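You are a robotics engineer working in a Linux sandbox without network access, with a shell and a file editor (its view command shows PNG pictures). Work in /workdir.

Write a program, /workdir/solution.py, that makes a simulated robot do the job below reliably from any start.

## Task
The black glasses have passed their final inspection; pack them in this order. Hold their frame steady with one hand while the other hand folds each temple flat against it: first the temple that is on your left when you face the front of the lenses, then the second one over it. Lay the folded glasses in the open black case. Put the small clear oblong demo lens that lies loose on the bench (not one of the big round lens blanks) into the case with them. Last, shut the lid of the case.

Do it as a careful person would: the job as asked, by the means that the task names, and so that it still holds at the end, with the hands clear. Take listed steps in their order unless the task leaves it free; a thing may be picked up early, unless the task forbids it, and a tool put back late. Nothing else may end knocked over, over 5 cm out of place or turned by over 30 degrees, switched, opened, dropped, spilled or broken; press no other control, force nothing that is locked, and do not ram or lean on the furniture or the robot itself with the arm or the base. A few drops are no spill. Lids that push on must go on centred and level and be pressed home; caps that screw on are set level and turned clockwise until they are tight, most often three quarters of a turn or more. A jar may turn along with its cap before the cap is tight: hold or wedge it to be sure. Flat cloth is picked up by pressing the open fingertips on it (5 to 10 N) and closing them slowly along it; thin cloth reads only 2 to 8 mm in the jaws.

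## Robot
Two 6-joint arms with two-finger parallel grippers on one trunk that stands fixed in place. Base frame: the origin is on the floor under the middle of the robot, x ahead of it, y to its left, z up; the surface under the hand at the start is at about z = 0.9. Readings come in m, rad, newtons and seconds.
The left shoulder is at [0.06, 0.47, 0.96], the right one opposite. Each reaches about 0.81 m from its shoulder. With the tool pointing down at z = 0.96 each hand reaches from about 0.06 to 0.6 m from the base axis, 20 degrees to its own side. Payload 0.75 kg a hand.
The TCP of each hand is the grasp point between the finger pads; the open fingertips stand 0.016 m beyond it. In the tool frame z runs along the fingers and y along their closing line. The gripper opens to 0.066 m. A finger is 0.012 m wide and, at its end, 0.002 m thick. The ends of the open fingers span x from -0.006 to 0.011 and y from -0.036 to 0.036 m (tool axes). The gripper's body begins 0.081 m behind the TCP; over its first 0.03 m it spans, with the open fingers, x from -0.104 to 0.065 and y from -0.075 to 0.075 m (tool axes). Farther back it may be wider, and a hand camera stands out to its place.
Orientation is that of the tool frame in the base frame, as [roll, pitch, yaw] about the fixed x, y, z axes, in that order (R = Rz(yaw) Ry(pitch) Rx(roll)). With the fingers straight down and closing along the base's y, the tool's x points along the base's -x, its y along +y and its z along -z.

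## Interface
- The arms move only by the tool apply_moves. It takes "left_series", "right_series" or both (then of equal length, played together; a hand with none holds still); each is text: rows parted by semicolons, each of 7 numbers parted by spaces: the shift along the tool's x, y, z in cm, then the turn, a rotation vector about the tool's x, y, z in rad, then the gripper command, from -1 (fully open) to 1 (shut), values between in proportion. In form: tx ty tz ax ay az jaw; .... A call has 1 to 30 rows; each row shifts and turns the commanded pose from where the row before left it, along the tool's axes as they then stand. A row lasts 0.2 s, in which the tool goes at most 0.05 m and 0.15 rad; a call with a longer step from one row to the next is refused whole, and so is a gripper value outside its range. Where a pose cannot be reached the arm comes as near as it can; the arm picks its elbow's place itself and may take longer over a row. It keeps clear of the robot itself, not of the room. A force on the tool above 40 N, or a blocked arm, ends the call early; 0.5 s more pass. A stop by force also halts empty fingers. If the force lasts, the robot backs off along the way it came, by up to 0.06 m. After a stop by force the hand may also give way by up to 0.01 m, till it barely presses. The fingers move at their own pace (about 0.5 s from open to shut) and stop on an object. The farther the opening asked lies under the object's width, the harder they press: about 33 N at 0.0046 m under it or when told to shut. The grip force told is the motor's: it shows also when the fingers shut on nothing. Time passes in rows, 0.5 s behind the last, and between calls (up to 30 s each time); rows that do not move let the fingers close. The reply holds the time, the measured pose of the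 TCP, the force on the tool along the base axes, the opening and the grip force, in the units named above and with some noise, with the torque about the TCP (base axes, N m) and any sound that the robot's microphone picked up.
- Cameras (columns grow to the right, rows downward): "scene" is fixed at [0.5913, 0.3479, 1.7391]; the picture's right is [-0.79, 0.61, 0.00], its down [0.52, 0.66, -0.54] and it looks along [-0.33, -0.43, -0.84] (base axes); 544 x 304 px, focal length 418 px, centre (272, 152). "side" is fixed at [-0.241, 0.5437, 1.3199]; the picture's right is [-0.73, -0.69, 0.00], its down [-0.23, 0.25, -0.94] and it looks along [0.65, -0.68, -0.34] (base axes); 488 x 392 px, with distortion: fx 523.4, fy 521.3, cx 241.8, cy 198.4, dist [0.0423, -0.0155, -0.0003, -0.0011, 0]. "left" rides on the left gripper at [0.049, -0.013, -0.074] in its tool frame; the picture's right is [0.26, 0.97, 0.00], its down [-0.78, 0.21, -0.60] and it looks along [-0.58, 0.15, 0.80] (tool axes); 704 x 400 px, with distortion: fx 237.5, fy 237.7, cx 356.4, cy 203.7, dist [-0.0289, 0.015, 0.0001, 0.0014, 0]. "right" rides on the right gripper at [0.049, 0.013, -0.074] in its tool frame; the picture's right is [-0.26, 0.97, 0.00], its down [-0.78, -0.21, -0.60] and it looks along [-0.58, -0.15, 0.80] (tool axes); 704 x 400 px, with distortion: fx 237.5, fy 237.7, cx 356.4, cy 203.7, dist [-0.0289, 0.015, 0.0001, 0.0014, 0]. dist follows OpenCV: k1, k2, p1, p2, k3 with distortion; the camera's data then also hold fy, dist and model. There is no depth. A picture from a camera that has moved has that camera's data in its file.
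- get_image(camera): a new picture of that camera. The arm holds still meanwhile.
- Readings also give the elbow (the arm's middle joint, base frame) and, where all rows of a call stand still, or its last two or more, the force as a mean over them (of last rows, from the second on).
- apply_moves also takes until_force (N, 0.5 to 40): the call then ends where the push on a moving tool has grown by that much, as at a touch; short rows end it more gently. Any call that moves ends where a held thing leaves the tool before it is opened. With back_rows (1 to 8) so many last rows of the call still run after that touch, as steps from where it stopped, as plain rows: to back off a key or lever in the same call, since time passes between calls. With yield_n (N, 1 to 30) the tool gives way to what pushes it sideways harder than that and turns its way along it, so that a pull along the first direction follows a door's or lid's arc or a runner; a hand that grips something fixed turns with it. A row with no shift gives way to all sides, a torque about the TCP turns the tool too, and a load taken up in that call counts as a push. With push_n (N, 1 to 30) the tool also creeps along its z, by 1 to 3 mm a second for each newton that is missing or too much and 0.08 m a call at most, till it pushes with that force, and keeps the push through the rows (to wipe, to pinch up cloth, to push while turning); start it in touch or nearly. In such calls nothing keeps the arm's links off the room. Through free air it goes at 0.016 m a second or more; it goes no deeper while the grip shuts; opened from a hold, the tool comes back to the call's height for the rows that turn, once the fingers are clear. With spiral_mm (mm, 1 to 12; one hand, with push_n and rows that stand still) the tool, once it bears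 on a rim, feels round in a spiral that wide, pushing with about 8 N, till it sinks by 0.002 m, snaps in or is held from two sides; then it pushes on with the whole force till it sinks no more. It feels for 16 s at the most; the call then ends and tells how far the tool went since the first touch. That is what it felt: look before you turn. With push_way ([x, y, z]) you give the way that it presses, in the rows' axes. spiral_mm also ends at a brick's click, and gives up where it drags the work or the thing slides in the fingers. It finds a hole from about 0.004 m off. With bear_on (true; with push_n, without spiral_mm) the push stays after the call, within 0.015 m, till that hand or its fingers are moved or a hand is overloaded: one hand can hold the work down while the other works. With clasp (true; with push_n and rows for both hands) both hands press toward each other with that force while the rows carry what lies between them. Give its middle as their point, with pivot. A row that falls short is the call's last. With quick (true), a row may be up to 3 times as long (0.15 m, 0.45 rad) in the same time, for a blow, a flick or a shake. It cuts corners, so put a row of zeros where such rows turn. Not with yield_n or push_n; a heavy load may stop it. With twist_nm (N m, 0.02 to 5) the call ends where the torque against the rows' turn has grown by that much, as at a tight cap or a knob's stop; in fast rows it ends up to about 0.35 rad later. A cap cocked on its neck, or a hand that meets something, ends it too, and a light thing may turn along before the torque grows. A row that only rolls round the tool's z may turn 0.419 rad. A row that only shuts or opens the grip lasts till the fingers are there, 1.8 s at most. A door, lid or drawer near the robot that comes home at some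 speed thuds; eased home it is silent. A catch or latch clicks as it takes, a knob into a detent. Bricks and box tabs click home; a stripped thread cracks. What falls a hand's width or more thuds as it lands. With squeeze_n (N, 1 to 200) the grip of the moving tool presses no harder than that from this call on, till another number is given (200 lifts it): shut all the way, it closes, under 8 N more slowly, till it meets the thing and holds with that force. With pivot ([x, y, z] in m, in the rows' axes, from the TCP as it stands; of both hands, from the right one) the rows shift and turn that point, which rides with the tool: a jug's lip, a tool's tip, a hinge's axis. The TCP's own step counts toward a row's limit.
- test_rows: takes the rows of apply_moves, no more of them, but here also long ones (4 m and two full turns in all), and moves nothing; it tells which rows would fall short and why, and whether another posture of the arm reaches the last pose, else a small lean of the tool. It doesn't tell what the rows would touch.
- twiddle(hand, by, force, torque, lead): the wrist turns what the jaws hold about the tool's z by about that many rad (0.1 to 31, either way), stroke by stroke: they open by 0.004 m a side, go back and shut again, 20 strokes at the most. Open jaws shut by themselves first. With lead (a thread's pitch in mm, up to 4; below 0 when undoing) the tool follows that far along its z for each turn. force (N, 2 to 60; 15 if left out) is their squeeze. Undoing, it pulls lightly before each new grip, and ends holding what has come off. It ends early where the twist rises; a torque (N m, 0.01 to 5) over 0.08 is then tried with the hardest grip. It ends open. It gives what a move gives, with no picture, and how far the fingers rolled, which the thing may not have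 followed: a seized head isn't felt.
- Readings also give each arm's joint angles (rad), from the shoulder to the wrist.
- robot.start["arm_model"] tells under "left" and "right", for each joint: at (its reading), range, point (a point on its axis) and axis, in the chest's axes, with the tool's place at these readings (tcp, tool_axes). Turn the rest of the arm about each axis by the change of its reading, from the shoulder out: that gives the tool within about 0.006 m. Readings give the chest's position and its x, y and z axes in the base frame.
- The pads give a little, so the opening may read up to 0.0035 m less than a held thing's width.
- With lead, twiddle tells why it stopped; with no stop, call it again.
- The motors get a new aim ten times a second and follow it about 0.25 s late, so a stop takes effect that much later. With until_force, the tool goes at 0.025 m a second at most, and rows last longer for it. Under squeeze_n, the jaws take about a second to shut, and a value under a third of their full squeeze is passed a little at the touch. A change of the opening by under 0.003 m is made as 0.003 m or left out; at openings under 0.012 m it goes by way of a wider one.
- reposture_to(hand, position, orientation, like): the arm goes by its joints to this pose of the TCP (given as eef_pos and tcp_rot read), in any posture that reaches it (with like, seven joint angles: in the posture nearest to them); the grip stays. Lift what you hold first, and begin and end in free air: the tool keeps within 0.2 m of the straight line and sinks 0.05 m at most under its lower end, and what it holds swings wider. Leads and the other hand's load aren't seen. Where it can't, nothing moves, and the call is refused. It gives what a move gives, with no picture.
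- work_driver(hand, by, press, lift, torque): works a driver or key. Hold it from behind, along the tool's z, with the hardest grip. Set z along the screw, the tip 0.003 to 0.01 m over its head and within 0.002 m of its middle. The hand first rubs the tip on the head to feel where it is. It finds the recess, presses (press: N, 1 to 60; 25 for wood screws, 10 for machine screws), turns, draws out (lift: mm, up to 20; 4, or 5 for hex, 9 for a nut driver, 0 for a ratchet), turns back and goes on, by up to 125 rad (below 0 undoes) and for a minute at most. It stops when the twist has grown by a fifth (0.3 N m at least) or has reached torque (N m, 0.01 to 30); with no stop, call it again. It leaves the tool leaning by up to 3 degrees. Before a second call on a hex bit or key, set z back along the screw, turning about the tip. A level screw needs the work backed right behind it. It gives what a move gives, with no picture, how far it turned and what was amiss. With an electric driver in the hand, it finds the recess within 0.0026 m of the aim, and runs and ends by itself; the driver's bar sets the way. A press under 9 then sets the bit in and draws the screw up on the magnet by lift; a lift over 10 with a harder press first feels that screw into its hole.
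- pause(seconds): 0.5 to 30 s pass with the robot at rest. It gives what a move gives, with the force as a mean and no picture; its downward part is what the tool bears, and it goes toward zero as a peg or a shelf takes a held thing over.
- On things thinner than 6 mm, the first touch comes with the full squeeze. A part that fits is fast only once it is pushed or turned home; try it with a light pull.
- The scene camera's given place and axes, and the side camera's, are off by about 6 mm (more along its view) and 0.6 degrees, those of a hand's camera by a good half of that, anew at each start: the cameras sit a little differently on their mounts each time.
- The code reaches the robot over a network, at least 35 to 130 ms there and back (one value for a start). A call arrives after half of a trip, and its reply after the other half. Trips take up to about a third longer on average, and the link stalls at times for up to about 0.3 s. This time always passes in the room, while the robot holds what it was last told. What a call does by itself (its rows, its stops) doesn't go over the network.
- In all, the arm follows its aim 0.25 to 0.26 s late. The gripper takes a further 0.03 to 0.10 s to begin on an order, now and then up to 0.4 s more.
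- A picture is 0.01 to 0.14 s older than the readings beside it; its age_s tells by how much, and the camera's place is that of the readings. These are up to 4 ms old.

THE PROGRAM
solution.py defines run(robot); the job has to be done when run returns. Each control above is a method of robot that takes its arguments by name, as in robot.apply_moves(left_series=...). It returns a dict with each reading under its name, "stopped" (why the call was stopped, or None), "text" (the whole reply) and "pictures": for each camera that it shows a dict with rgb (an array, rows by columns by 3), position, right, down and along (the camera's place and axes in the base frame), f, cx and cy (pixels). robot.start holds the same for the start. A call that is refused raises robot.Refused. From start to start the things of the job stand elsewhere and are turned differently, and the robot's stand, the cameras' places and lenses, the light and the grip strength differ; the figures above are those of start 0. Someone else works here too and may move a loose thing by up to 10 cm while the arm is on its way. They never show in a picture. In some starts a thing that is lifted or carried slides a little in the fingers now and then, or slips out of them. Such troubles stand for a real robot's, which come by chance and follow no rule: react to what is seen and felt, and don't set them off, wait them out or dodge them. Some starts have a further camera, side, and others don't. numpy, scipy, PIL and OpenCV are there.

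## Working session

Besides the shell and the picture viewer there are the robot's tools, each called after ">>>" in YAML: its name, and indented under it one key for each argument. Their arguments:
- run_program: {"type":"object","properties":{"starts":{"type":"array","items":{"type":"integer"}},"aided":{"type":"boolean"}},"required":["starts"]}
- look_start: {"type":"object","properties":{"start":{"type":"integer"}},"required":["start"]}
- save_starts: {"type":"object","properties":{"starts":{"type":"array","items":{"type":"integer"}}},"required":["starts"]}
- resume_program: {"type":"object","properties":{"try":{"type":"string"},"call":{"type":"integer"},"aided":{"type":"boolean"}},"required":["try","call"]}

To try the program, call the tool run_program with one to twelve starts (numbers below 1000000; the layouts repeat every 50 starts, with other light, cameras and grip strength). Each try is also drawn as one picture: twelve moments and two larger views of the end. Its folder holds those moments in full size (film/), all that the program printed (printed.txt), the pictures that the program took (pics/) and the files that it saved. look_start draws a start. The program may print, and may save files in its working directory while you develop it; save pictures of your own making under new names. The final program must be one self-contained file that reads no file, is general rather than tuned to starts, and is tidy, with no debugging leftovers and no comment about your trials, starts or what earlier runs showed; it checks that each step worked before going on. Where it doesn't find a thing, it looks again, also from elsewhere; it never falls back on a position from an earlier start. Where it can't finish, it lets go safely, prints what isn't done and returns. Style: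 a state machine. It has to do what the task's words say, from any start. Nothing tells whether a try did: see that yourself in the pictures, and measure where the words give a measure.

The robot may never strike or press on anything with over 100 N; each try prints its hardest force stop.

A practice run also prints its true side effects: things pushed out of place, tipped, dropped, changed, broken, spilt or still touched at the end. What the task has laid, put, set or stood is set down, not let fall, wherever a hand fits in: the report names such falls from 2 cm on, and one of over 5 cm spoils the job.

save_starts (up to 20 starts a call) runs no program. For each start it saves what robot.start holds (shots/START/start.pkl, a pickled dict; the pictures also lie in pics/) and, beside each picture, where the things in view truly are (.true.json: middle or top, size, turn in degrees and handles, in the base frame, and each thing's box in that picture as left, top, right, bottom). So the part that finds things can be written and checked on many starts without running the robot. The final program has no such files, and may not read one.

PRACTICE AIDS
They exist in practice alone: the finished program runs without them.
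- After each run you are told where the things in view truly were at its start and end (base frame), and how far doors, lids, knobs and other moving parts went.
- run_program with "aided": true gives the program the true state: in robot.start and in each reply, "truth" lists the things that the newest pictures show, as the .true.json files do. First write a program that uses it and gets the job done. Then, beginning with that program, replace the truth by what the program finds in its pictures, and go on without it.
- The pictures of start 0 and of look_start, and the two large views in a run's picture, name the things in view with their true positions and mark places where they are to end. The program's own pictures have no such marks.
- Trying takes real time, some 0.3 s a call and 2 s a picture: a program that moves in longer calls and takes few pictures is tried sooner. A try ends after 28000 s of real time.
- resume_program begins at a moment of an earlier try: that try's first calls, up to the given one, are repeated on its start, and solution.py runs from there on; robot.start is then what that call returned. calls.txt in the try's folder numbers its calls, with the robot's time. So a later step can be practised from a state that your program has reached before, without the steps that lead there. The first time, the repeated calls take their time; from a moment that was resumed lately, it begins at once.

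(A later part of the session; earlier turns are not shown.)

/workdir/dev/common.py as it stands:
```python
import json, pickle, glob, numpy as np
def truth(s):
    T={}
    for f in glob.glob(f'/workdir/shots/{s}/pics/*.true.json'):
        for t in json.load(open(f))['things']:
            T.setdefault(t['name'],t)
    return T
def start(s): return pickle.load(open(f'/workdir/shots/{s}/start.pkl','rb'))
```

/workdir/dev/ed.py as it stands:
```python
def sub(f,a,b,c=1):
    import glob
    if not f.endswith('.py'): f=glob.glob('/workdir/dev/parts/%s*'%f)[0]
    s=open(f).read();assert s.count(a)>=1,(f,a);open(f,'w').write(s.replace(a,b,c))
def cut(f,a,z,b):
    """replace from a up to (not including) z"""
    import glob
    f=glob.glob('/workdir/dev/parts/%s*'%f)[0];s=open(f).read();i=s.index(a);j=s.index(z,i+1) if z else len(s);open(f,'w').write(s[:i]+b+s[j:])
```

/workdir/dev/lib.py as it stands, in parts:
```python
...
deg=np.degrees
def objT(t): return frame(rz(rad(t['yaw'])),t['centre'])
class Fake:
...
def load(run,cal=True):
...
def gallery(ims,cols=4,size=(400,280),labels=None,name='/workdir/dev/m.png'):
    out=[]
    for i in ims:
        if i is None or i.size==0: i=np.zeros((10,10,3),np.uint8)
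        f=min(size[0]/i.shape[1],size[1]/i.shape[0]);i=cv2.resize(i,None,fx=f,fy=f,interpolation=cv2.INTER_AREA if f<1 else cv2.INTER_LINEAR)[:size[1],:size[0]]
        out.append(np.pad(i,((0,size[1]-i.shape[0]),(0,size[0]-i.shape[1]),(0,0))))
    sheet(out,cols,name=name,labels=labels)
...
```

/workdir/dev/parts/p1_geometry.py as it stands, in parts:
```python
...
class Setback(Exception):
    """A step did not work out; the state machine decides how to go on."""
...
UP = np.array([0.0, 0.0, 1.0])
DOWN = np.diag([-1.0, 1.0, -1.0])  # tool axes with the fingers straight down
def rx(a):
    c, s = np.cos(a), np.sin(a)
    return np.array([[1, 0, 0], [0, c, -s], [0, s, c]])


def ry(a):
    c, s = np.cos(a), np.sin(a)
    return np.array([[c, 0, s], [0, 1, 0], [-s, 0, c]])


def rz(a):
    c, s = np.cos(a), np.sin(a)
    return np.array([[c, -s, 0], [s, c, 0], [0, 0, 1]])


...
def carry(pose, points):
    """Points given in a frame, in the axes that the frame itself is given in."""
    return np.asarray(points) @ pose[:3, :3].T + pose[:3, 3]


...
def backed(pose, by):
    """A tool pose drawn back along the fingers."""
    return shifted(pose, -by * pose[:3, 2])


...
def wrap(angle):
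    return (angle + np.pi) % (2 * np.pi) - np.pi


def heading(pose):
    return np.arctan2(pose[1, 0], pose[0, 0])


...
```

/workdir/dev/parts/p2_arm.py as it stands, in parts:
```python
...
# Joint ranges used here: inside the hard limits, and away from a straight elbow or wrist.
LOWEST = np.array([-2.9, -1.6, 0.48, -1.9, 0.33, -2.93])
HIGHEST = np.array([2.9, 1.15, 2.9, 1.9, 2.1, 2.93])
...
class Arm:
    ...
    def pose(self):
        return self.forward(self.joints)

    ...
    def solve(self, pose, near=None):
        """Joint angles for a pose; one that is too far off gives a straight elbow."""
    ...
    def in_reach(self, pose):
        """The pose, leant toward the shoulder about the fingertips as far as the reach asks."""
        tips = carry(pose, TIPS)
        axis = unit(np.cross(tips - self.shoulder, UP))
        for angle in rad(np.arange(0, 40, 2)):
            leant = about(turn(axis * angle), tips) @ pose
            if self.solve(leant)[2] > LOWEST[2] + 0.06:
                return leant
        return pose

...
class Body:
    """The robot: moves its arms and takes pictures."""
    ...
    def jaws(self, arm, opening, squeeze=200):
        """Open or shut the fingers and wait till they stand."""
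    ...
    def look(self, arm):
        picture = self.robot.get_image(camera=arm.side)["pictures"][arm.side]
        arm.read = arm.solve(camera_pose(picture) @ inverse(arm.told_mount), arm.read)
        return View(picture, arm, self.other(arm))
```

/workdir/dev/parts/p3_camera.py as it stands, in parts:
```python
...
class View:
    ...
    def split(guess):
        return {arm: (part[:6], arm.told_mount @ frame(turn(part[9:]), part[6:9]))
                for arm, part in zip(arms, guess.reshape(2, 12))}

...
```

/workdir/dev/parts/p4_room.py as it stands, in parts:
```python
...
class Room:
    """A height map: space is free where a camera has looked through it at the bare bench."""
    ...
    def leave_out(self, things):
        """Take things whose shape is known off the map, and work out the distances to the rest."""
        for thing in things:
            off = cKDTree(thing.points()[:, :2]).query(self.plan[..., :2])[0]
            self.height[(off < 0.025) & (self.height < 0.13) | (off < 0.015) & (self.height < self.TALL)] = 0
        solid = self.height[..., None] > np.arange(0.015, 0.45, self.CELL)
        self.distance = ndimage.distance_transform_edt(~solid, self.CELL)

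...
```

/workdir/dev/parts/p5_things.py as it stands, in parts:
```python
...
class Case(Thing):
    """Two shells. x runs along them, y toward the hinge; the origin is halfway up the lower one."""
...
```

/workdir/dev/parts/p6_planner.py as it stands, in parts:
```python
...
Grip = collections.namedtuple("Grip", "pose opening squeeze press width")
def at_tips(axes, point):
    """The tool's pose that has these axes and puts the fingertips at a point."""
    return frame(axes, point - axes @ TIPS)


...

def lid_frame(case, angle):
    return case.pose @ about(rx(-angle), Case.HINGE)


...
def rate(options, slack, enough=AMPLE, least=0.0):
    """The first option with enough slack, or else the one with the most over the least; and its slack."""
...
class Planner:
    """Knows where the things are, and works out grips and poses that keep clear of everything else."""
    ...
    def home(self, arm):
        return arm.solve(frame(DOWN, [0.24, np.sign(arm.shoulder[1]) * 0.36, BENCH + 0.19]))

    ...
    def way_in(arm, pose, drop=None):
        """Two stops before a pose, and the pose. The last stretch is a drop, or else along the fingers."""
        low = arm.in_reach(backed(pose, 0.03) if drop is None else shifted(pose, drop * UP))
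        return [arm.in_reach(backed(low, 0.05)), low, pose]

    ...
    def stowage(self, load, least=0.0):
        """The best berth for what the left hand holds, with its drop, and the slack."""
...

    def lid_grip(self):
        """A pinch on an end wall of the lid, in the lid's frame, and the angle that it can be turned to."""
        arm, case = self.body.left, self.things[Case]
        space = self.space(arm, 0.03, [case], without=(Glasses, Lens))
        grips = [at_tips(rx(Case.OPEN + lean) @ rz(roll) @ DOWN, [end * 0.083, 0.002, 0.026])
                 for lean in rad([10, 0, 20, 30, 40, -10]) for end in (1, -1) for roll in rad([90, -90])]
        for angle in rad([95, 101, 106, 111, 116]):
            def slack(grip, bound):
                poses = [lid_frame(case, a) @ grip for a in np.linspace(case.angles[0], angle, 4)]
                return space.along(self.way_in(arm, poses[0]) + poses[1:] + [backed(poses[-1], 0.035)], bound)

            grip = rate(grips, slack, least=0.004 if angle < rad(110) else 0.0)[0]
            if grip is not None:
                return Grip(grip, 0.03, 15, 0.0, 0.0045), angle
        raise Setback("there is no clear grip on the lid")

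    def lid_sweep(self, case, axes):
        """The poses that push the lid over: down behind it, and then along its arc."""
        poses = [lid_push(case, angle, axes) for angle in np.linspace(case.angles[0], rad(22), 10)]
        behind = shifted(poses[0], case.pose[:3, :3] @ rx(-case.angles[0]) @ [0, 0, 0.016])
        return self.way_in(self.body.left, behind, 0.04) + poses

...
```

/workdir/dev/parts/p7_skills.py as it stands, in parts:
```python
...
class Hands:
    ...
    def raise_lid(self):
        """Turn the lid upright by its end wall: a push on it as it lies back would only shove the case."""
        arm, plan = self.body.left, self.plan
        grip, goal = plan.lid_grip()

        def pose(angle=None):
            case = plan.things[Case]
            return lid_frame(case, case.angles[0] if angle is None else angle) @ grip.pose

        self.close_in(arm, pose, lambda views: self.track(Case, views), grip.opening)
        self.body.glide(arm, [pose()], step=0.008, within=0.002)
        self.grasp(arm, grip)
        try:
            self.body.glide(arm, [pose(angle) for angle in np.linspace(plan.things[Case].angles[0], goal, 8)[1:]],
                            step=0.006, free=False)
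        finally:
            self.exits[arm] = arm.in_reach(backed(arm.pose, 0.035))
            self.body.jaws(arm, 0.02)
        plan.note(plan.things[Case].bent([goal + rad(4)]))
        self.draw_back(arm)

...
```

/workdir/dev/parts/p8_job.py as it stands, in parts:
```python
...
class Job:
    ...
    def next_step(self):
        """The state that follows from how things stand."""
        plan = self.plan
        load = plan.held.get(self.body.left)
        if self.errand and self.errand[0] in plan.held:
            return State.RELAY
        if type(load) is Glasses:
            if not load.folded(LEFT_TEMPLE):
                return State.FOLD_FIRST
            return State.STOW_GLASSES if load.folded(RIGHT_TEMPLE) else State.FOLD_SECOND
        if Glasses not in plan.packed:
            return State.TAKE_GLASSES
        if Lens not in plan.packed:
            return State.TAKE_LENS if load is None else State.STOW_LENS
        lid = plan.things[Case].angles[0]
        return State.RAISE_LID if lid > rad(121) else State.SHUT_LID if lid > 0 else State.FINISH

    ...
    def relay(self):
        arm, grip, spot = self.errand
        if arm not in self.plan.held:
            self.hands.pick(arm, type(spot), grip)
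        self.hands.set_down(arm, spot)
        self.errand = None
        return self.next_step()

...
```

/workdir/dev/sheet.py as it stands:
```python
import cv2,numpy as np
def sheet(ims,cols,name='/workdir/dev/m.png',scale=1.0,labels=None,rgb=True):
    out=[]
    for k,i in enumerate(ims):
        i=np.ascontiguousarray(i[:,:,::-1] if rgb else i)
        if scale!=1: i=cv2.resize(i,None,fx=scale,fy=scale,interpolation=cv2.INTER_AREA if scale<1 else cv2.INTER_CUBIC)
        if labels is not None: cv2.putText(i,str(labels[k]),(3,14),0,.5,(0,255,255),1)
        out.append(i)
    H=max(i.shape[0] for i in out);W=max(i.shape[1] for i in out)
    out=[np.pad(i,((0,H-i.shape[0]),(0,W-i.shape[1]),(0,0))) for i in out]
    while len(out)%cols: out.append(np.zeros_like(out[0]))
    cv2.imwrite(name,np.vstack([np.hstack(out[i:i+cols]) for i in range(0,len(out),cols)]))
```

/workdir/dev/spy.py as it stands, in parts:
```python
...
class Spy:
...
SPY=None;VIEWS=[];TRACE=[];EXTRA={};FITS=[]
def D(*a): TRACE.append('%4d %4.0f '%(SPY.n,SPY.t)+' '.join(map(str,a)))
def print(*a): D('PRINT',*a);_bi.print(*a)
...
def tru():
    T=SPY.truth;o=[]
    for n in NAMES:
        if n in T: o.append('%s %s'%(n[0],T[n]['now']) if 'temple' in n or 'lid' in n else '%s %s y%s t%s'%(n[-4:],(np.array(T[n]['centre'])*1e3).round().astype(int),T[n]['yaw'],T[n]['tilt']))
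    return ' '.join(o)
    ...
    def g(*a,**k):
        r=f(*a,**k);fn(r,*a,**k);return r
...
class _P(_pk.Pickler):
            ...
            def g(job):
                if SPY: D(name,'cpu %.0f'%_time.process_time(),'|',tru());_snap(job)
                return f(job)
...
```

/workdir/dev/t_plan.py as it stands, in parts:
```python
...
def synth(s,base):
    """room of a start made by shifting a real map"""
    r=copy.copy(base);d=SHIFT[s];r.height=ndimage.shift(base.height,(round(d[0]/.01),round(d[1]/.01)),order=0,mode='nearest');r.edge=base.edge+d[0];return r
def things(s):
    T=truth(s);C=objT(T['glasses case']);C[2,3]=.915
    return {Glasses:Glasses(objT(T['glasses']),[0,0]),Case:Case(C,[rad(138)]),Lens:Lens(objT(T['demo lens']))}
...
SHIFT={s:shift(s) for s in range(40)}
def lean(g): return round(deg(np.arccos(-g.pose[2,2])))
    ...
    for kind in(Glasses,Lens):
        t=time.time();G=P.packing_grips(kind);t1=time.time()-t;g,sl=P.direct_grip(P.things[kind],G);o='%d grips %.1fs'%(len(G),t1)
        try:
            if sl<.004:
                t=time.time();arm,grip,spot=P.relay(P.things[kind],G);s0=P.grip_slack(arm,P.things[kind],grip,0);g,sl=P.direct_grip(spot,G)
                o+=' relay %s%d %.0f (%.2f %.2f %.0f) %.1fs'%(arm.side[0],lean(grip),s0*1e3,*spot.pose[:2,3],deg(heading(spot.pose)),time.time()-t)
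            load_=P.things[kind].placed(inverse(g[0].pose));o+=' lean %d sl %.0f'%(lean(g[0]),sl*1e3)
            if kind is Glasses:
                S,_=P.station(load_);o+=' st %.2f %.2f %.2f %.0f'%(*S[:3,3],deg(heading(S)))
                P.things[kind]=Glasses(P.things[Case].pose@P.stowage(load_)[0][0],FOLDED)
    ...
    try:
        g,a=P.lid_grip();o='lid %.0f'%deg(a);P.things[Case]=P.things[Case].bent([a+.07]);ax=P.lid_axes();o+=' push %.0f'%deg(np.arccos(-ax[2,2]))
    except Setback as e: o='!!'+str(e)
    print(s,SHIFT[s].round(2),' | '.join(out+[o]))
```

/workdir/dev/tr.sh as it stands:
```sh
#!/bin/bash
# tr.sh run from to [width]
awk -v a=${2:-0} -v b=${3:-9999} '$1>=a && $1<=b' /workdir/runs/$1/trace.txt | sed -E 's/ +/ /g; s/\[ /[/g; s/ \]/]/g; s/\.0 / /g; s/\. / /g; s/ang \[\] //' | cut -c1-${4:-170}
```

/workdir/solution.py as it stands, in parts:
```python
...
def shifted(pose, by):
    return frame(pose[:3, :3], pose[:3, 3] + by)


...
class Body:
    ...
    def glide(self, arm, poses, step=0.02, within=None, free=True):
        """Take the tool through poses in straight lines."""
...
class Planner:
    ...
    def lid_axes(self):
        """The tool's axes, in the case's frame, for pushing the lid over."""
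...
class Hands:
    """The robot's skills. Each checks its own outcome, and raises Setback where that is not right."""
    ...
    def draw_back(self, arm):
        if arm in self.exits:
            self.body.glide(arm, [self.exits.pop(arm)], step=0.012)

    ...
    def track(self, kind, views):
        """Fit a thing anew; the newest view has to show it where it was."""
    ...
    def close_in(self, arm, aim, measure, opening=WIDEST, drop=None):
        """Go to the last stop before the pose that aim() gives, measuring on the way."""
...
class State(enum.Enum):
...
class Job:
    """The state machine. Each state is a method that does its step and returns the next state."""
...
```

```bash
cd /workdir/dev; cat > t_force.py <<'E'
from lib import *
R=[]
for f in glob.glob('/workdir/runs/01[4-7]*/log.pkl'):
    L=pickle.load(open(f,'rb'))
    for e in L['log']:
        r=e[3]
        for h in('left','right'):
            if e[1]=='apply_moves' and h+'_series' in e[2]:
                q=np.delete(r[h+'_joint angles'],2);R.append([q[2],q[4],norm(r[h+'_force']),bool(r['stopped']) and 'force' in r['stopped'],h=='left',int(f.split('start')[1].split('/')[0])])
R=np.array(R,float)
for lo in np.arange(.4,1.3,.05):
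    m=(R[:,0]>=lo)&(R[:,0]<lo+.05)
    if m.sum(): print('%.2f n %d med %.0f max %.0f stops %d'%(lo,m.sum(),np.median(R[m,2]),R[m,2].max(),R[m,3].sum()), 'F*sin max %.1f'%(R[m,2]*np.sin(R[m,0]-.197)).max())
m=R[:,0]>1.3;print(np.sort(R[m,2])[-10:]);print(R[R[:,3]>0])
for s in range(5):
    m=(R[:,5]==s)&(R[:,0]<.9)&(R[:,4]>0);print(s,m.sum(),np.percentile(R[m,2]*np.sin(R[m,0]-.197),[50,90,100]) if m.sum() else '')
E
python3 t_force.py; for r in 016_start0 017_start1 017_start2; do ./tr.sh $r 0 9999 150 | grep -E "LID|lid |FINISH|grasp" | tail -8; done
```

```text
0.50 n 13 med 32 max 37 stops 2 F*sin max 12.4
0.55 n 26 med 32 max 39 stops 4 F*sin max 14.4
0.60 n 20 med 28 max 38 stops 4 F*sin max 16.2
0.65 n 36 med 30 max 39 stops 0 F*sin max 17.5
0.70 n 20 med 25 max 38 stops 0 F*sin max 18.6
0.75 n 29 med 22 max 36 stops 0 F*sin max 19.9
0.80 n 30 med 15 max 35 stops 0 F*sin max 20.8
0.85 n 51 med 18 max 32 stops 0 F*sin max 20.3
0.90 n 37 med 18 max 29 stops 0 F*sin max 18.9
0.95 n 36 med 21 max 29 stops 0 F*sin max 20.3
1.00 n 36 med 22 max 30 stops 0 F*sin max 21.8
1.05 n 58 med 21 max 28 stops 0 F*sin max 21.0
1.10 n 34 med 18 max 27 stops 0 F*sin max 21.8
1.15 n 88 med 18 max 27 stops 0 F*sin max 22.3
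1.20 n 35 med 19 max 23 stops 0 F*sin max 19.9
1.25 n 34 med 17 max 23 stops 0 F*sin max 20.4
[21.7424 21.9256 22.0023 22.2574 22.5562 23.3534 26.7112 29.888  37.8689 38.1907]
[[ 0.559   1.686   3.363   1.      1.      4.    ]
 [ 0.614   1.655  35.8872  1.      1.      4.    ]
 [ 0.59    1.641   4.0939  1.      1.      4.    ]
 [ 0.543   1.691  24.8026  1.      1.      4.    ]
 [ 0.616   1.653  35.8369  1.      1.      4.    ]
 [ 0.572   1.67   28.0822  1.      1.      4.    ]
 [ 0.618   1.649  36.1963  1.      1.      4.    ]
 [ 0.527   1.698  12.0557  1.      1.      7.    ]
 [ 1.632   1.241   5.101   1.      1.      1.    ]
 [ 0.602   1.086   7.6616  1.      1.      3.    ]
 [ 0.574   1.108   1.0817  1.      1.      3.    ]]
0 23 [11.4312 15.7431 18.8034]
1 72 [ 9.6898 15.3308 18.8866]
2 24 [ 9.7871 17.7077 20.7653]
3 39 [13.056  17.0014 18.649 ]
4 22 [ 9.3486 14.5756 16.1964]
 224 297 lid Case [417.7 161.6 903.2] rot [2.3 -0.1 45.6] ang [26.1] sup 0.94/105
 224 297 SHUT_LID cpu 17 | sses [429 149 921] y43 t0 l 89 r 85.1 lens [408 172 910] y-133 t17 case [419 159 915] y45 t0 b 0.2
 237 312 lid Case [418 161.7 903.] rot [2.7 0 45.4] ang [27.2] sup 0.94/102
 237 312 SHUT_LID cpu 17 | sses [429 149 921] y43 t0 l 89 r 85.1 lens [408 172 910] y-133 t17 case [419 159 915] y45 t0 b 0.2
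 250 326 lid Case [417.7 162 902.9] rot [3.2 0.1 45.4] ang [27.2] sup 0.94/103
 250 326 SHUT_LID cpu 18 | sses [429 149 921] y43 t0 l 89 r 85.1 lens [408 172 910] y-133 t17 case [419 159 915] y45 t0 b 0.2
 263 341 lid Case [417.6 162.1 902.9] rot [3.6 0.2 45.4] ang [27.1] sup 0.95/102
 263 341 FINISH cpu 18 | sses [429 149 921] y43 t0 l 89 r 85.1 lens [408 172 910] y-133 t17 case [419 159 915] y45 t0 b 0.2
 117 174 grasp right 0.0307
 142 207 grasp left 0.0510
 160 227 RAISE_LID cpu 22 | sses [478 265 921] y142 t0 l 89 r 85.1 lens [459 244 910] y144 t19 case [469 256 915] y142 t0 b 138.0
 167 240 grasp left 0.0042
 176 257 lid Case [469.6 243.8 915.7] rot [0.3 0.3 135.6] ang [101.6] sup 0.65/528
 176 257 SHUT_LID cpu 22 | sses [479 257 921] y136 t0 l 89 r 85.1 lens [458 236 910] y139 t18 case [469 248 915] y136 t0 b 100.7
 191 279 lid Case [472.5 247.4 914.4] rot [0.7 0 137.] ang [0.] sup 0.00/0
 191 279 FINISH cpu 23 | sses [482 259 921] y137 t0 l 89 r 85.1 lens [461 239 910] y140 t18 case [472 250 915] y137 t0 b 0.2
 184 279 PRINT RAISE_LID: there is no clear grip on the lid
 184 279 RAISE_LID cpu 24 | sses [503 115 921] y-122 t0 l 89 r 85.2 lens [525 100 911] y-120 t19 case [515 112 915] y59 t0 b 131.2
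 184 279 PRINT RAISE_LID: there is no clear grip on the lid
 184 279 RAISE_LID cpu 25 | sses [503 115 921] y-122 t0 l 89 r 85.2 lens [525 100 911] y-120 t19 case [515 112 915] y59 t0 b 131.2
 184 279 PRINT RAISE_LID: there is no clear grip on the lid
 184 279 RAISE_LID cpu 25 | sses [503 115 921] y-122 t0 l 89 r 85.2 lens [525 100 911] y-120 t19 case [515 112 915] y59 t0 b 131.2
 184 279 PRINT RAISE_LID: there is no clear grip on the lid
 184 279 FINISH cpu 25 | sses [503 115 921] y-122 t0 l 89 r 85.2 lens [525 100 911] y-120 t19 case [515 112 915] y59 t0 b 131.2
```

```bash
cd /workdir/dev; cp -r parts parts_v1; cat > /tmp/e.py <<'E'
import sys;sys.path.insert(0,'/workdir/dev')
from ed import *
sub('p2','LOWEST = np.array([-2.9, -1.6, 0.48, -1.9, 0.33, -2.93])','LOWEST = np.array([-2.9, -1.6, 0.66, -1.9, 0.33, -2.93])')
sub('p2','if self.solve(leant)[2] > LOWEST[2] + 0.06:','if self.solve(leant)[2] > LOWEST[2] + 0.1:')
sub('p6','''def lid_frame(case, angle):''','''def lid_grips():
    """In the lid's frame: pinches on the wall at its free edge, with one finger slanting down to its floor."""
    for slant, cant, roll in itertools.product(rad([45, 33, 24, 60]), rad([0, 20, -20, 35, -35]), (0, np.pi)):
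        across, along = rx(slant) @ UP, rx(slant) @ [0, 1, 0]
        width = np.array([0, -0.001, 0.014]) @ across
        depth = 0.012 / np.sin(slant) - 0.005 * abs(cant)
        tips = [0, -0.03, Case.HINGE[2]] + depth * along + width / 2 * across
        yield Grip(at_tips(rx(np.pi / 2 + slant) @ ry(cant) @ rz(roll) @ DOWN, tips), 0.034, 15, 0.0, width)


def lid_frame(case, angle):''')
cut('p6','    def lid_grip(self):','    def lid_sweep(','''    def lid_grip(self):
        """A grip on the lid, and the angle that it can be turned to."""
        arm, case = self.body.left, self.things[Case]
        space = self.space(arm, 0.034, [case], without=(Glasses, Lens))
        for angle in rad([76, 82, 88, 94, 104, 114]):
            def slack(grip, bound):
                poses = [lid_frame(case, a) @ grip.pose for a in np.linspace(case.angles[0], angle, 5)]
                return space.along(self.way_in(arm, poses[0]) + poses[1:] + [backed(poses[-1], 0.045)], bound)

            grip = rate(lid_grips(), slack, least=0.005 if angle < rad(85) else 0.0)[0]
            if grip is not None and angle < case.angles[0]:
                return grip, angle
        raise Setback("there is no clear grip on the lid")

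''')
sub('p7','self.exits[arm] = arm.in_reach(backed(arm.pose, 0.035))\n            self.body.jaws(arm, 0.02)','self.exits[arm] = arm.in_reach(backed(arm.pose, 0.045))\n            self.body.jaws(arm, grip.opening)')
sub('p8','lid > rad(121)','lid > rad(97)')
E
python3 /tmp/e.py
python3 - <<'E'
import re
s=open('/workdir/dev/t_plan.py').read()
s=s.replace("arm,grip,spot=P.relay(P.things[kind],G);s0","R=P.relay(P.things[kind],G,max(sl+.002,0)) if G else None\n                if R is None and g is None: raise Setback('norelay')\n            if sl<.004 and R:\n                arm,grip,spot=R;s0")
s=s.replace("o='lid %.0f'%deg(a);","o='lid %.0f phi %.0f cant %.0f'%(deg(a),deg(np.arctan2(g.pose[2,2],g.pose[1,2])),deg(np.arcsin(g.pose[0,2])));")
s=s.replace("print(s,SHIFT[s].round(2),","print(s,")
s=s.replace("o='%d grips %.1fs'%(len(G),t1)","o='%dg'%len(G)").replace(" %.1fs'%(arm.side[0],lean(grip),s0*1e3,*spot.pose[:2,3],deg(heading(spot.pose)),time.time()-t)","'%(arm.side[0],lean(grip),s0*1e3,*spot.pose[:2,3],deg(heading(spot.pose)))")
s=s.replace("o+=' st %.2f %.2f %.2f %.0f'%(*S[:3,3],deg(heading(S)))","o+=' st%.0f sw%.0f'%(_*1e3,P.stowage(load_)[1]*1e3)")
open('/workdir/dev/t_plan.py','w').write(s)
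E
time python3 t_plan.py
```

```text
0 10g lean 0 sl 12 st12 sw12 | 14g relay r0 12 (0.34 -0.00 -160) lean 0 sl 12 | lid 94 phi 24 cant 20 push 0
1 8g relay r12 12 (0.42 -0.00 -100) lean 24 sl 12 st12 sw12 | 14g relay r20 12 (0.44 -0.00 -160) lean 20 sl 12 | lid 76 phi 45 cant 0 push 0
2 10g lean 12 sl 12 st12 sw12 | 14g relay r0 12 (0.34 -0.00 140) lean 0 sl 12 | lid 104 phi 24 cant 0 push 0
3 10g lean 24 sl 12 st12 sw12 | 14g relay r0 12 (0.34 -0.00 -140) lean 0 sl 12 | lid 88 phi 24 cant -20 push 0
4 10g relay r0 12 (0.39 -0.04 -100) lean 12 sl 12 st12 sw12 | 14g relay r20 12 (0.39 -0.00 -20) lean 10 sl 12 | lid 76 phi 45 cant 20 push 0
5 10g relay r0 12 (0.34 -0.02 -120) lean 0 sl 12 st12 sw12 | 14g relay r0 12 (0.34 -0.00 20) lean 0 sl 12 | lid 76 phi 45 cant -35 push 0
6 7g lean 0 sl 12 st12 sw12 | 14g relay r10 12 (0.39 -0.00 0) lean 10 sl 12 | lid 76 phi 45 cant 0 push 0
7 10g lean 12 sl 12 st12 sw12 | 14g relay r0 12 (0.34 -0.00 -160) lean 0 sl 7 | lid 76 phi 60 cant 0 push 20
8 10g lean 0 sl 12 st12 sw12 | 14g relay r0 12 (0.34 -0.00 -60) lean 0 sl 12 | lid 76 phi 45 cant 0 push 0
9 8g lean 0 sl 12 st12 sw12 | 14g relay r20 12 (0.39 -0.00 -40) lean 10 sl 12 | lid 82 phi 24 cant -35 push 0
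10 8g !!norelay | 14g relay r10 12 (0.32 -0.08 -100) lean 20 sl 12 | lid 76 phi 45 cant -20 push 20
11 8g relay r12 12 (0.42 -0.00 -100) lean 24 sl 12 st12 sw12 | 14g relay r30 12 (0.42 -0.00 -100) lean 10 sl 12 | lid 76 phi 45 cant 0 push 0
12 10g lean 0 sl 12 st12 sw12 | 14g relay r10 12 (0.34 -0.00 180) lean 0 sl 12 | lid 76 phi 45 cant 0 push 0
13 10g lean 0 sl 12 st12 sw12 | 14g relay r0 12 (0.34 -0.00 20) lean 0 sl 12 | lid 76 phi 45 cant -35 push 0
14 10g lean 12 sl 12 st12 sw12 | 14g relay r10 12 (0.34 -0.00 60) lean 0 sl 12 | lid 76 phi 24 cant -35 push 0
15 10g relay r24 12 (0.43 -0.02 -20) lean 12 sl 12 st12 sw12 | 14g relay r10 12 (0.39 -0.00 180) lean 10 sl 12 | !!there is no clear grip on the lid
16 10g lean 12 sl 12 st12 sw12 | 14g relay r10 12 (0.39 -0.00 20) lean 10 sl 12 | lid 114 phi 60 cant 35 push 36
17 10g relay r0 12 (0.38 -0.00 180) lean 0 sl 12 st12 sw12 | 14g relay r0 12 (0.34 -0.00 60) lean 0 sl 12 | lid 76 phi 45 cant 35 push 0
18 8g lean 0 sl 12 st12 sw12 | 14g relay r20 12 (0.44 -0.00 -160) lean 20 sl 12 | lid 104 phi 24 cant 0 push 0
19 10g lean 12 sl 12 st12 sw12 | 14g relay r0 12 (0.34 -0.00 -40) lean 0 sl 12 | lid 76 phi 45 cant 20 push 0
20 10g lean 24 sl 12 st12 sw12 | 14g relay r0 12 (0.37 -0.00 -100) lean 0 sl 12 | lid 76 phi 45 cant -20 push 20
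21 8g lean 0 sl 12 st12 sw12 | 14g relay r30 12 (0.39 -0.00 -160) lean 10 sl 12 | lid 76 phi 45 cant 0 push 0
22 10g lean 0 sl 12 st12 sw12 | 14g relay r10 12 (0.34 -0.00 120) lean 10 sl 12 | lid 76 phi 24 cant -35 push 0
23 10g relay r0 12 (0.34 -0.00 -120) lean 0 sl 12 st12 sw12 | 14g relay r0 12 (0.32 -0.00 80) lean 0 sl 12 | lid 76 phi 45 cant -35 push 0
24 9g lean 24 sl 12 st12 sw12 | 14g relay r0 12 (0.37 -0.00 80) lean 0 sl 12 | lid 76 phi 45 cant 20 push 0
25 10g lean 0 sl 12 st12 sw12 | 14g relay r0 12 (0.32 -0.00 80) lean 0 sl 12 | lid 76 phi 45 cant -35 push 0
26 10g lean 12 sl 2 st12 sw12 | 14g relay r20 12 (0.37 -0.02 -20) lean 10 sl 12 | lid 82 phi 60 cant -35 push 36
27 8g relay r12 12 (0.42 -0.00 -100) lean 24 sl 12 st12 sw12 | 14g relay r20 12 (0.44 -0.00 0) lean 20 sl 12 | lid 76 phi 45 cant 20 push 0
28 10g lean 0 sl 12 st12 sw12 | 14g relay r0 12 (0.32 -0.00 80) lean 0 sl 12 | lid 76 phi 45 cant 35 push 0
29 10g lean 24 sl 12 st12 sw12 | 14g relay r20 12 (0.39 -0.00 -140) lean 10 sl 12 | lid 76 phi 24 cant -35 push 0
30 10g lean 24 sl 12 st12 sw12 | 14g relay r0 12 (0.34 -0.00 -20) lean 0 sl 12 | lid 76 phi 45 cant -20 push 0
31 10g lean 0 sl 12 st12 sw12 | 14g relay r0 12 (0.34 -0.00 -60) lean 0 sl 12 | lid 76 phi 45 cant -20 push 0
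32 9g lean 24 sl 12 st12 sw12 | 14g relay r10 12 (0.39 -0.00 -40) lean 10 sl 12 | lid 76 phi 45 cant 35 push 20
33 10g relay r0 12 (0.41 -0.04 180) lean 24 sl 7 st12 sw12 | 14g relay r0 12 (0.37 -0.02 -80) lean 20 sl 12 | lid 82 phi 60 cant 20 push 20
34 8g lean 0 sl 12 st12 sw12 | 14g relay r10 12 (0.42 -0.00 -80) lean 20 sl 12 | lid 76 phi 45 cant -35 push 0
35 9g lean 12 sl 12 st12 sw12 | 14g relay r20 12 (0.39 -0.00 160) lean 10 sl 12 | lid 76 phi 45 cant 20 push 0
36 8g relay r12 12 (0.42 -0.00 -100) lean 24 sl 12 st12 sw12 | 14g relay r20 12 (0.44 -0.00 160) lean 30 sl 12 | lid 76 phi 45 cant 35 push 20
37 10g lean 0 sl 12 st12 sw12 | 14g relay r0 12 (0.34 -0.00 -160) lean 0 sl 12 | lid 76 phi 45 cant 0 push 0
38 8g relay r0 12 (0.40 -0.02 -100) lean 24 sl 12 st12 sw12 | 14g relay r30 11 (0.44 -0.00 -160) lean 20 sl 12 | lid 114 phi 60 cant -35 push 40
39 10g relay r0 12 (0.37 -0.00 -100) lean 0 sl 12 st12 sw12 | 14g relay r10 12 (0.39 -0.00 0) lean 10 sl 12 | lid 76 phi 45 cant 20 push 0
real	0m47.006s
user	0m46.897s
sys	0m0.232s
```

```bash
cd /workdir/dev; cat > t_c.py <<'E'
from lib import *
b=Body(Fake(start(0)));L=b.left
for s in range(40):
    T=truth(s);C=objT(T['glasses case']);p=carry(C,[0,.038,0])[:2];d=p-L.shoulder[:2];dr=p-b.right.shoulder[:2]
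    close=-C[:2,1];a=deg(wrap(np.arctan2(close[1],close[0])-np.arctan2(d[1],d[0])));ar=deg(wrap(np.arctan2(close[1],close[0])-np.arctan2(dr[1],dr[0])))
    print('%2d (%.2f %.2f y%4.0f) L %.2f %4.0f R %.2f %4.0f'%(s,*C[:2,3],T['glasses case']['yaw'],norm(d),a,norm(dr),ar),end=' | ' if s%2==0 else '\n')
E
python3 t_c.py
```

```text
 0 (0.42 0.16 y  46) L 0.44   -3 R 0.73 -107 |  1 (0.47 0.26 y 142) L 0.46   84 R 0.80   -9
 2 (0.45 0.14 y  48) L 0.48   -2 R 0.73 -102 |  3 (0.36 0.17 y  47) L 0.38    3 R 0.72 -111
 4 (0.39 0.14 y -89) L 0.50 -137 R 0.71  122 |  5 (0.41 0.18 y-152) L 0.49  159 R 0.72   59
 6 (0.36 0.21 y 129) L 0.39   86 R 0.71  -29 |  7 (0.44 0.15 y-171) L 0.53  142 R 0.70   43
 8 (0.39 0.25 y 169) L 0.41  118 R 0.75   14 |  9 (0.43 0.26 y  68) L 0.39    8 R 0.82  -88
10 (0.41 0.07 y 127) L 0.53   91 R 0.60  -21 | 11 (0.51 0.31 y  -8) L 0.47  -83 R 0.93 -159
12 (0.37 0.17 y 147) L 0.44  106 R 0.68   -8 | 13 (0.44 0.22 y-137) L 0.49  167 R 0.78   75
14 (0.38 0.20 y  63) L 0.38   15 R 0.74  -95 | 15 (0.51 0.21 y -92) L 0.55 -154 R 0.84  124
16 (0.51 0.26 y -62) L 0.52 -131 R 0.89  151 | 17 (0.37 0.10 y  -1) L 0.46  -44 R 0.68 -154
18 (0.49 0.16 y  49) L 0.49   -6 R 0.77 -100 | 19 (0.45 0.19 y -26) L 0.48  -85 R 0.81 -176
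20 (0.51 0.16 y 169) L 0.57  117 R 0.74   26 | 21 (0.45 0.27 y -19) L 0.44  -86 R 0.87 -171
22 (0.41 0.16 y-164) L 0.50  150 R 0.69   47 | 23 (0.42 0.19 y-138) L 0.49  171 R 0.74   73
24 (0.38 0.16 y -26) L 0.43  -76 R 0.74 -179 | 25 (0.44 0.23 y 153) L 0.46  100 R 0.76    2
26 (0.43 0.13 y-144) L 0.54  169 R 0.69   71 | 27 (0.47 0.17 y -30) L 0.50  -88 R 0.80 -178
28 (0.42 0.16 y   4) L 0.45  -48 R 0.75 -148 | 29 (0.44 0.19 y  77) L 0.44   26 R 0.75  -76
30 (0.38 0.20 y-135) L 0.46  175 R 0.73   74 | 31 (0.31 0.20 y 103) L 0.35   65 R 0.70  -59
32 (0.50 0.13 y -47) L 0.57 -103 R 0.78  170 | 33 (0.43 0.09 y -86) L 0.56 -133 R 0.69  130
34 (0.43 0.20 y  95) L 0.43   45 R 0.74  -58 | 35 (0.38 0.27 y   9) L 0.35  -53 R 0.83 -149
36 (0.55 0.22 y -44) L 0.56 -111 R 0.89  172 | 37 (0.39 0.22 y-174) L 0.44  136 R 0.74   33
38 (0.56 0.18 y-163) L 0.60  140 R 0.80   57 | 39 (0.46 0.25 y -42) L 0.47 -107 R 0.86  168
```

```bash
cd /workdir/dev; cat > mk.sh <<'E'
#!/bin/bash
# mk.sh [run call [exp.py]] : traced build;  mk.sh final : the clean program
cd /workdir/dev
if [ "$1" = final ]; then cat parts/p* > ../solution.py; else cat parts/p* spy.py $3 > ../solution.py; [ -n "$2" ] && echo "RESUME=('$1',$2)" >> ../solution.py; fi
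python3 -m py_compile ../solution.py
E
cat > x_brisk.py <<'E'

def _shut(self):
        arm, plan = self.body.left, self.plan
        axes = plan.lid_axes()
        self.body.clicked = False
        self.close_in(arm, lambda: plan.lid_sweep(plan.things[Case], axes)[2],
                      lambda views: self.track(Case, views), 0.0, 0.04)
        way = plan.lid_sweep(plan.things[Case], axes)
        self.body.glide(arm, [way[2]], step=0.01, within=0.002)
        try:
            self.body.glide(arm, way[5::3]+way[-1:], step=0.045, free=False)
        finally:
            self.exits[arm] = arm.in_reach(shifted(arm.pose, 0.04 * UP))
        self.draw_back(arm)
Hands.shut_lid=_shut
_first=[1]
_ns=Job.next_step
def _next(s):
    if _first: _first.pop();return State.SHUT_LID
    return State.FINISH
Job.next_step=_next
E
./mk.sh 017_start3 193 x_brisk.py
```

```text
(no output)
```

>>> resume_program:
  try: "017_start3"
  call: 193
  aided: true

```text
start 3: the program ran to its end; ended at 317 s after 32 calls; force stops 2, the hardest at 40 N; side effects: case was pushed out of place; picture: runs/018_start3/film.png
truly, at the start (base frame, m): glasses middle [0.335, -0.118, 0.918], turned -91.0 degrees; left temple middle [0.407, -0.049, 0.907], turned to 0.0 degrees (shut 0.0, open 89.0); right temple middle [0.405, -0.189, 0.907], turned to 0.0 degrees (shut 0.0, open 89.0); black glasses case top [0.357, 0.168, 0.903], turned 47.0 degrees; demo lens middle [0.354, -0.31, 0.902], turned -144.0 degrees; glasses case middle [0.356, 0.169, 0.915], turned 47.0 degrees; black case lid middle [0.3, 0.221, 0.946], turned to 138.0 degrees (shut 0.0, open 138.0); spray button middle [0.57, 0.014, 0.982], slid to -0.0 (shut 0.0, open 0.005); lens spray middle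 [0.57, 0.014, 0.938], turned -90.0 degrees; lens envelope middle [0.548, -0.078, 0.9], turned -92.0 degrees; lens envelope middle [0.547, -0.17, 0.9], turned -92.0 degrees; lid middle [0.656, -0.05, 1.037], turned -82.0 degrees; precision screwdriver middle [0.609, -0.028, 0.904], turned -29.0 degrees
truly, at the end (base frame, m): glasses middle [0.42, 0.11, 0.921], turned 48.0 degrees; left temple middle [0.411, 0.116, 0.91], turned to 89.0 degrees (shut 0.0, open 89.0); right temple middle [0.411, 0.122, 0.91], turned to 85.1 degrees (shut 0.0, open 89.0); black glasses case top [0.414, 0.119, 0.903], turned 49.0 degrees; demo lens middle [0.399, 0.13, 0.91], turned -129.0 degrees; glasses case middle [0.413, 0.12, 0.915], turned 49.0 degrees; black case lid middle [0.374, 0.154, 0.968], turned to 90.9 degrees (shut 0.0, open 138.0); paper towel middle [0.467, 0.54, 0.902], its own corners [[0.383, 0.653, 0.904], [0.374, 0.435, 0.901], [0.551, 0.427, 0.9], [0.56, 0.646, 0.9]], 100% lying open; order card middle [0.541, -0.567, 1.148], turned -89.0 degrees; lens cloth middle [0.362, -0.675, 0.901], its own corners [[0.35, -0.601, 0.903], [0.298, -0.715, 0.902], [0.373, -0.747, 0.903], [0.422, -0.634, 0.9]], 97% lying open; lens envelope middle [0.547, -0.17, 0.9], turned -92.0 degrees; edger window middle [0.621, 0.547, 1.207], slid to -0.0 (shut 0.0, open 0.2); backing strip middle [0.634, -0.296, 0.9], turned -94.0 degrees
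truly, parts that move: left temple turns from 0 (shut) to 89 (open) degrees: 0 at the start, 0 to 89 on the way, 89 at the end; right temple turns from 0 (shut) to 89 (open) degrees: 0 at the start, 0 to 85.2 on the way, 85.1 at the end; black case lid turns from 0 (shut) to 138 (open) degrees: 138 at the start, 90.9 to 138 on the way, 90.9 at the end; spray button slides from 0 (shut) to 5 (open) mm: -0 at the start, -0 to -0 on the way, -0 at the end; pliers handle turns from 0 (shut) to 30 (open) degrees: 0 at the start, 0 to 0 on the way, 0 at the end; edger window slides from 0 (shut) to 200 (open) mm: -0 at the start, -0 to -0 on the way, -0 at the end
SHUT_LID: the case is not where it was
Not done: shutting the lid.
```

```bash
cd /workdir/dev; cat > t_lid.py <<'E'
from t_plan import *
base=Room.__new__(Room);base.__dict__.update(pickle.load(open('room0.pkl','rb')));base.height[(base.height<.13)&(base.plan[...,0]<.48)]=0
def top(slant,cant,roll):
    across, along = rx(slant) @ UP, rx(slant) @ [0, 1, 0]
    width = np.array([0, -0.001, 0.014]) @ across
    depth = 0.012 / np.sin(slant) - 0.005 * abs(cant)
    tips = [0, -0.03, Case.HINGE[2]] + depth * along + width / 2 * across
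    return at_tips(rx(np.pi / 2 + slant) @ ry(cant) @ rz(roll) @ DOWN, tips)
fam={('top%d'%p):[top(rad(p),c,r) for c in rad([0,20,-20,35,-35,48,-48]) for r in(0,np.pi)] for p in(14,24,45,60,75,90)}
fam['end']=[at_tips(rx(Case.OPEN + lean) @ rz(roll) @ DOWN, [end * 0.083, 0.002, 0.026]) for lean in rad([10, 0, 20, 30, 40, -10]) for end in (1, -1) for roll in rad([90, -90])]
print('  ',*['%6s'%k for k in fam])
for s in map(int,sys.argv[1:]) if sys.argv[1:] else range(40):
    b=Body(Fake(start(s)));r=synth(s,base);P=Planner(b,r);P.things=things(s);r.leave_out(P.things.values())
    for a in b.arms: a.read=P.home(a)
    arm=b.left;case=P.things[Case];space=P.space(arm,.034,[case],without=(Glasses,Lens));o=[]
    for k,G in fam.items():
        res='-'
        for angle in rad([70,76,82,88,94,104,114]):
            def slack(grip,bound):
                poses=[lid_frame(case,a)@grip for a in np.linspace(case.angles[0],angle,5)]
                return space.along(P.way_in(arm,poses[0])+poses[1:]+[backed(poses[-1],.045)],bound)
            g,sl=rate(G,slack,least=.003)
            if g is not None: res='%.0f/%.0f'%(deg(angle),sl*1e3);break
        o.append('%6s'%res)
    print('%2d'%s,*o)
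E
time python3 t_lid.py 0 2 3 7 9 10 14 15 16 18 20 26 29 32 33 36 38
```

```text
    top14  top24  top45  top60  top75  top90    end
 0  82/12   88/8 114/12      -      -      - 114/12
 2  88/12   94/7  114/9      -      -      - 114/12
 3  76/12  88/12  104/4      -      -      - 104/12
 7      -  70/12   76/6   70/7   82/7 104/11  70/12
 9   70/5   76/5 104/12 114/12      -      - 104/12
10   70/7  70/12  70/12  70/12   70/3  104/6  70/12
14  70/12   76/8 104/12 114/11      -      - 104/12
15      -      -      -      -      -  104/4   94/7
16      -      -      -      -  94/10 104/11  70/12
18   88/7  94/12 114/12      -      -      -  114/5
20   76/5  70/12  70/12  70/12   76/6  104/6  70/12
26      -      -      -   76/7  94/12  104/4  94/12
29   70/5  70/12   82/9   94/7  104/4      - 104/12
32   94/5 104/12  70/12  70/12   70/3 104/11  70/12
33      -      - 104/12  82/12  76/12 104/11  70/12
36      -      -  70/12  70/12   70/3 104/11  70/12
38      -      -      - 104/12  104/6 104/10   76/3
real	0m12.176s
user	0m12.170s
sys	0m0.136s
```

```bash
cd /workdir/dev; cat > /tmp/e.py <<'E'
import sys;sys.path.insert(0,'/workdir/dev')
from ed import *
sub('p6','rad([45, 33, 24, 60]), rad([0, 20, -20, 35, -35]), (0, np.pi)):','rad([45, 24, 14, 60, 75, 90]), rad([0, 20, -20, 35, -35]), (0, np.pi)):')
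sub('p8','lid > rad(97)','lid > rad(92)')
E
python3 /tmp/e.py
cat > x_lid.py <<'E'

_lg=Planner.lid_grip
def _lg2(s):
    g,a=_lg(s);D('  lidgrip goal %.0f phi %.0f cant %.0f w %.4f'%(np.degrees(a),np.degrees(np.arctan2(g.pose[2,2],g.pose[1,2])),np.degrees(np.arcsin(g.pose[0,2])),g.width));return g,a
Planner.lid_grip=_lg2
def _grasp(self,arm,grip):
    self.body.look(arm);self.body.jaws(arm,0.0,grip.squeeze);D('  grasp',arm.width,tru());self.body.look(arm);D(tru());SPY.get_image(camera='scene')
Hands.grasp=_grasp
E
./mk.sh 017_start3 174 x_lid.py
```

```text
(no output)
```

>>> resume_program:
  try: "017_start3"
  call: 174
  aided: true

```text
start 3: the program ran to its end; ended at 320 s after 52 calls; force stops 2, the hardest at 40 N; side effects: none; picture: runs/019_start3/film.png
truly, at the start (base frame, m): glasses middle [0.335, -0.118, 0.918], turned -91.0 degrees; left temple middle [0.407, -0.049, 0.907], turned to 0.0 degrees (shut 0.0, open 89.0); right temple middle [0.405, -0.189, 0.907], turned to 0.0 degrees (shut 0.0, open 89.0); black glasses case top [0.357, 0.168, 0.903], turned 47.0 degrees; demo lens middle [0.354, -0.31, 0.902], turned -144.0 degrees; glasses case middle [0.356, 0.169, 0.915], turned 47.0 degrees; black case lid middle [0.3, 0.221, 0.946], turned to 138.0 degrees (shut 0.0, open 138.0); spray button middle [0.57, 0.014, 0.982], slid to -0.0 (shut 0.0, open 0.005); lens spray middle [0.57, 0.014, 0.938], turned -90.0 degrees; lens envelope middle [0.548, -0.078, 0.9], turned -92.0 degrees; lens envelope middle [0.547, -0.17, 0.9], turned -92.0 degrees; lid middle [0.656, -0.05, 1.037], turned -82.0 degrees; precision screwdriver middle [0.609, -0.028, 0.904], turned -29.0 degrees
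truly, at the end (base frame, m): glasses middle [0.366, 0.158, 0.921], turned 47.0 degrees; left temple middle [0.357, 0.164, 0.91], turned to 88.9 degrees (shut 0.0, open 89.0); right temple middle [0.357, 0.17, 0.91], turned to 85.1 degrees (shut 0.0, open 89.0); black glasses case top [0.359, 0.168, 0.903], turned 48.0 degrees; demo lens middle [0.348, 0.177, 0.911], turned -130.0 degrees; glasses case middle [0.358, 0.169, 0.915], turned 48.0 degrees; black case lid middle [0.358, 0.169, 0.944], turned to 0.2 degrees (shut 0.0, open 138.0); paper towel middle [0.467, 0.54, 0.902], its own corners [[0.383, 0.653, 0.904], [0.374, 0.435, 0.901], [0.551, 0.427, 0.9], [0.56, 0.646, 0.9]], 100% lying open; order card middle [0.541, -0.567, 1.148], turned -89.0 degrees; lens cloth middle [0.362, -0.675, 0.901], its own corners [[0.35, -0.601, 0.903], [0.298, -0.715, 0.902], [0.373, -0.747, 0.903], [0.422, -0.634, 0.9]], 97% lying open; lens envelope middle [0.547, -0.17, 0.9], turned -92.0 degrees; edger window middle [0.621, 0.547, 1.207], slid to -0.0 (shut 0.0, open 0.2); backing strip middle [0.634, -0.296, 0.9], turned -94.0 degrees
truly, parts that move: left temple turns from 0 (shut) to 89 (open) degrees: 0 at the start, 0 to 89 on the way, 88.9 at the end; right temple turns from 0 (shut) to 89 (open) degrees: 0 at the start, 0 to 85.2 on the way, 85.1 at the end; black case lid turns from 0 (shut) to 138 (open) degrees: 138 at the start, 0.2 to 138 on the way, 0.2 at the end; spray button slides from 0 (shut) to 5 (open) mm: -0 at the start, -0 to -0 on the way, -0 at the end; pliers handle turns from 0 (shut) to 30 (open) degrees: 0 at the start, 0 to 0 on the way, 0 at the end; edger window slides from 0 (shut) to 200 (open) mm: -0 at the start, -0 to -0 on the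 way, -0 at the end
The glasses and the lens are packed.
```

```bash
cd /workdir/dev; ./tr.sh 019_start3 0 9999 190; ls ../runs/019_start3/pics | tail -20
```

```text
 174 251 RECOVER cpu 0 | sses [364 157 921] y46 t0 l 88.9 r 85.1 lens [347 176 911] y-132 t21 case [356 169 915] y47 t0 b 138.0
 174 251 RAISE_LID cpu 0 | sses [364 157 921] y46 t0 l 88.9 r 85.1 lens [347 176 911] y-132 t21 case [356 169 915] y47 t0 b 138.0
 174 251 lidgrip goal 76 phi 14 cant -20 w 0.0138
 176 255 track Case [358.8 172.1 914.8] rot [-0.1 -0 47.1] ang [138.6] sup 0.57/54 newest 0.57/54
 179 258 track Case [358.8 172.3 914.8] rot [-0.6 -0.2 47.1] ang [137.8] sup 0.61/101 newest 0.60/47
 184 263 grasp 0.0076 sses [364 158 921] y46 t0 l 88.9 r 85.1 lens [346 177 911] y-132 t20 case [355 170 915] y47 t0 b 136.1
 185 263 sses [364 158 921] y46 t0 l 88.9 r 85.1 lens [346 177 911] y-132 t20 case [355 170 915] y47 t0 b 136.1
 196 282 lid Case [361.6 172.3 915.] rot [-0.5 -0.2 48.4] ang [75.2] sup 0.51/288
 196 282 SHUT_LID cpu 1 | sses [366 158 921] y47 t0 l 88.9 r 85.1 lens [348 177 911] y-130 t20 case [358 169 915] y48 t0 b 74.4
 198 284 track Case [361.1 171.7 915.1] rot [-0.5 -0.2 48.] ang [74.9] sup 0.46/63 newest 0.46/63
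 202 287 track Case [360.5 171.7 916.3] rot [-0.6 -0.1 48.2] ang [74.5] sup 0.46/113 newest 0.41/50
 211 299 lid Case [361.3 171.1 915.6] rot [-0.6 -0.1 48.7] ang [34.] sup 0.82/136
 211 299 SHUT_LID cpu 2 | sses [366 158 921] y47 t0 l 88.9 r 85.1 lens [348 177 911] y-130 t20 case [358 169 915] y48 t0 b 31.2
 213 302 track Case [362.5 175 911.3] rot [-0.2 -0.3 47.7] ang [31.5] sup 0.66/51 newest 0.66/51
 216 304 track Case [362.2 174.6 912.6] rot [-0.2 -0.5 47.9] ang [31.] sup 0.67/91 newest 0.61/39
 218 309 heard: click
 225 316 lid Case [360.6 171.2 911.9] rot [-0.2 -0.5 48.8] ang [0.] sup 0.00/0
 225 316 FINISH cpu 2 | sses [366 158 921] y47 t0 l 88.9 r 85.1 lens [348 177 911] y-130 t20 case [358 169 915] y48 t0 b 0.2
 226 320 PRINT The glasses and the lens are packed.
 226 320 END real 78 s, cpu 2 s | sses [366 158 921] y47 t0 l 88.9 r 85.1 lens [348 177 911] y-130 t20 case [358 169 915] y48 t0 b 0.2
227_left.json
227_left.png
231_left.json
231_left.png
237_left.json
237_left.png
239_left.json
239_left.png
241_left.json
241_left.png
243_left.json
243_left.png
246_left.json
246_left.png
252_left.json
252_left.png
254_left.json
254_left.png
256_left.json
256_left.png
```

```bash
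cd /workdir/dev; ls ../runs/019_start3/pics | grep png | tail -20 | tr '\n' ' '; python3 - <<'E'
from lib import *
F=sorted(glob.glob('/workdir/runs/019_start3/pics/*.png'))[-18:]
gallery([cv2.imread(f)[...,::-1] for f in F[1:10]],3,(470,270),[os.path.basename(f) for f in F[1:10]])
E
```

```text
201_left.png 204_left.png 207_left.png 210_left.png 213_left.png 214_scene.png 221_left.png 223_left.png 225_left.png 227_left.png 231_left.png 237_left.png 239_left.png 241_left.png 243_left.png 246_left.png 252_left.png 254_left.png 256_left.png 
```

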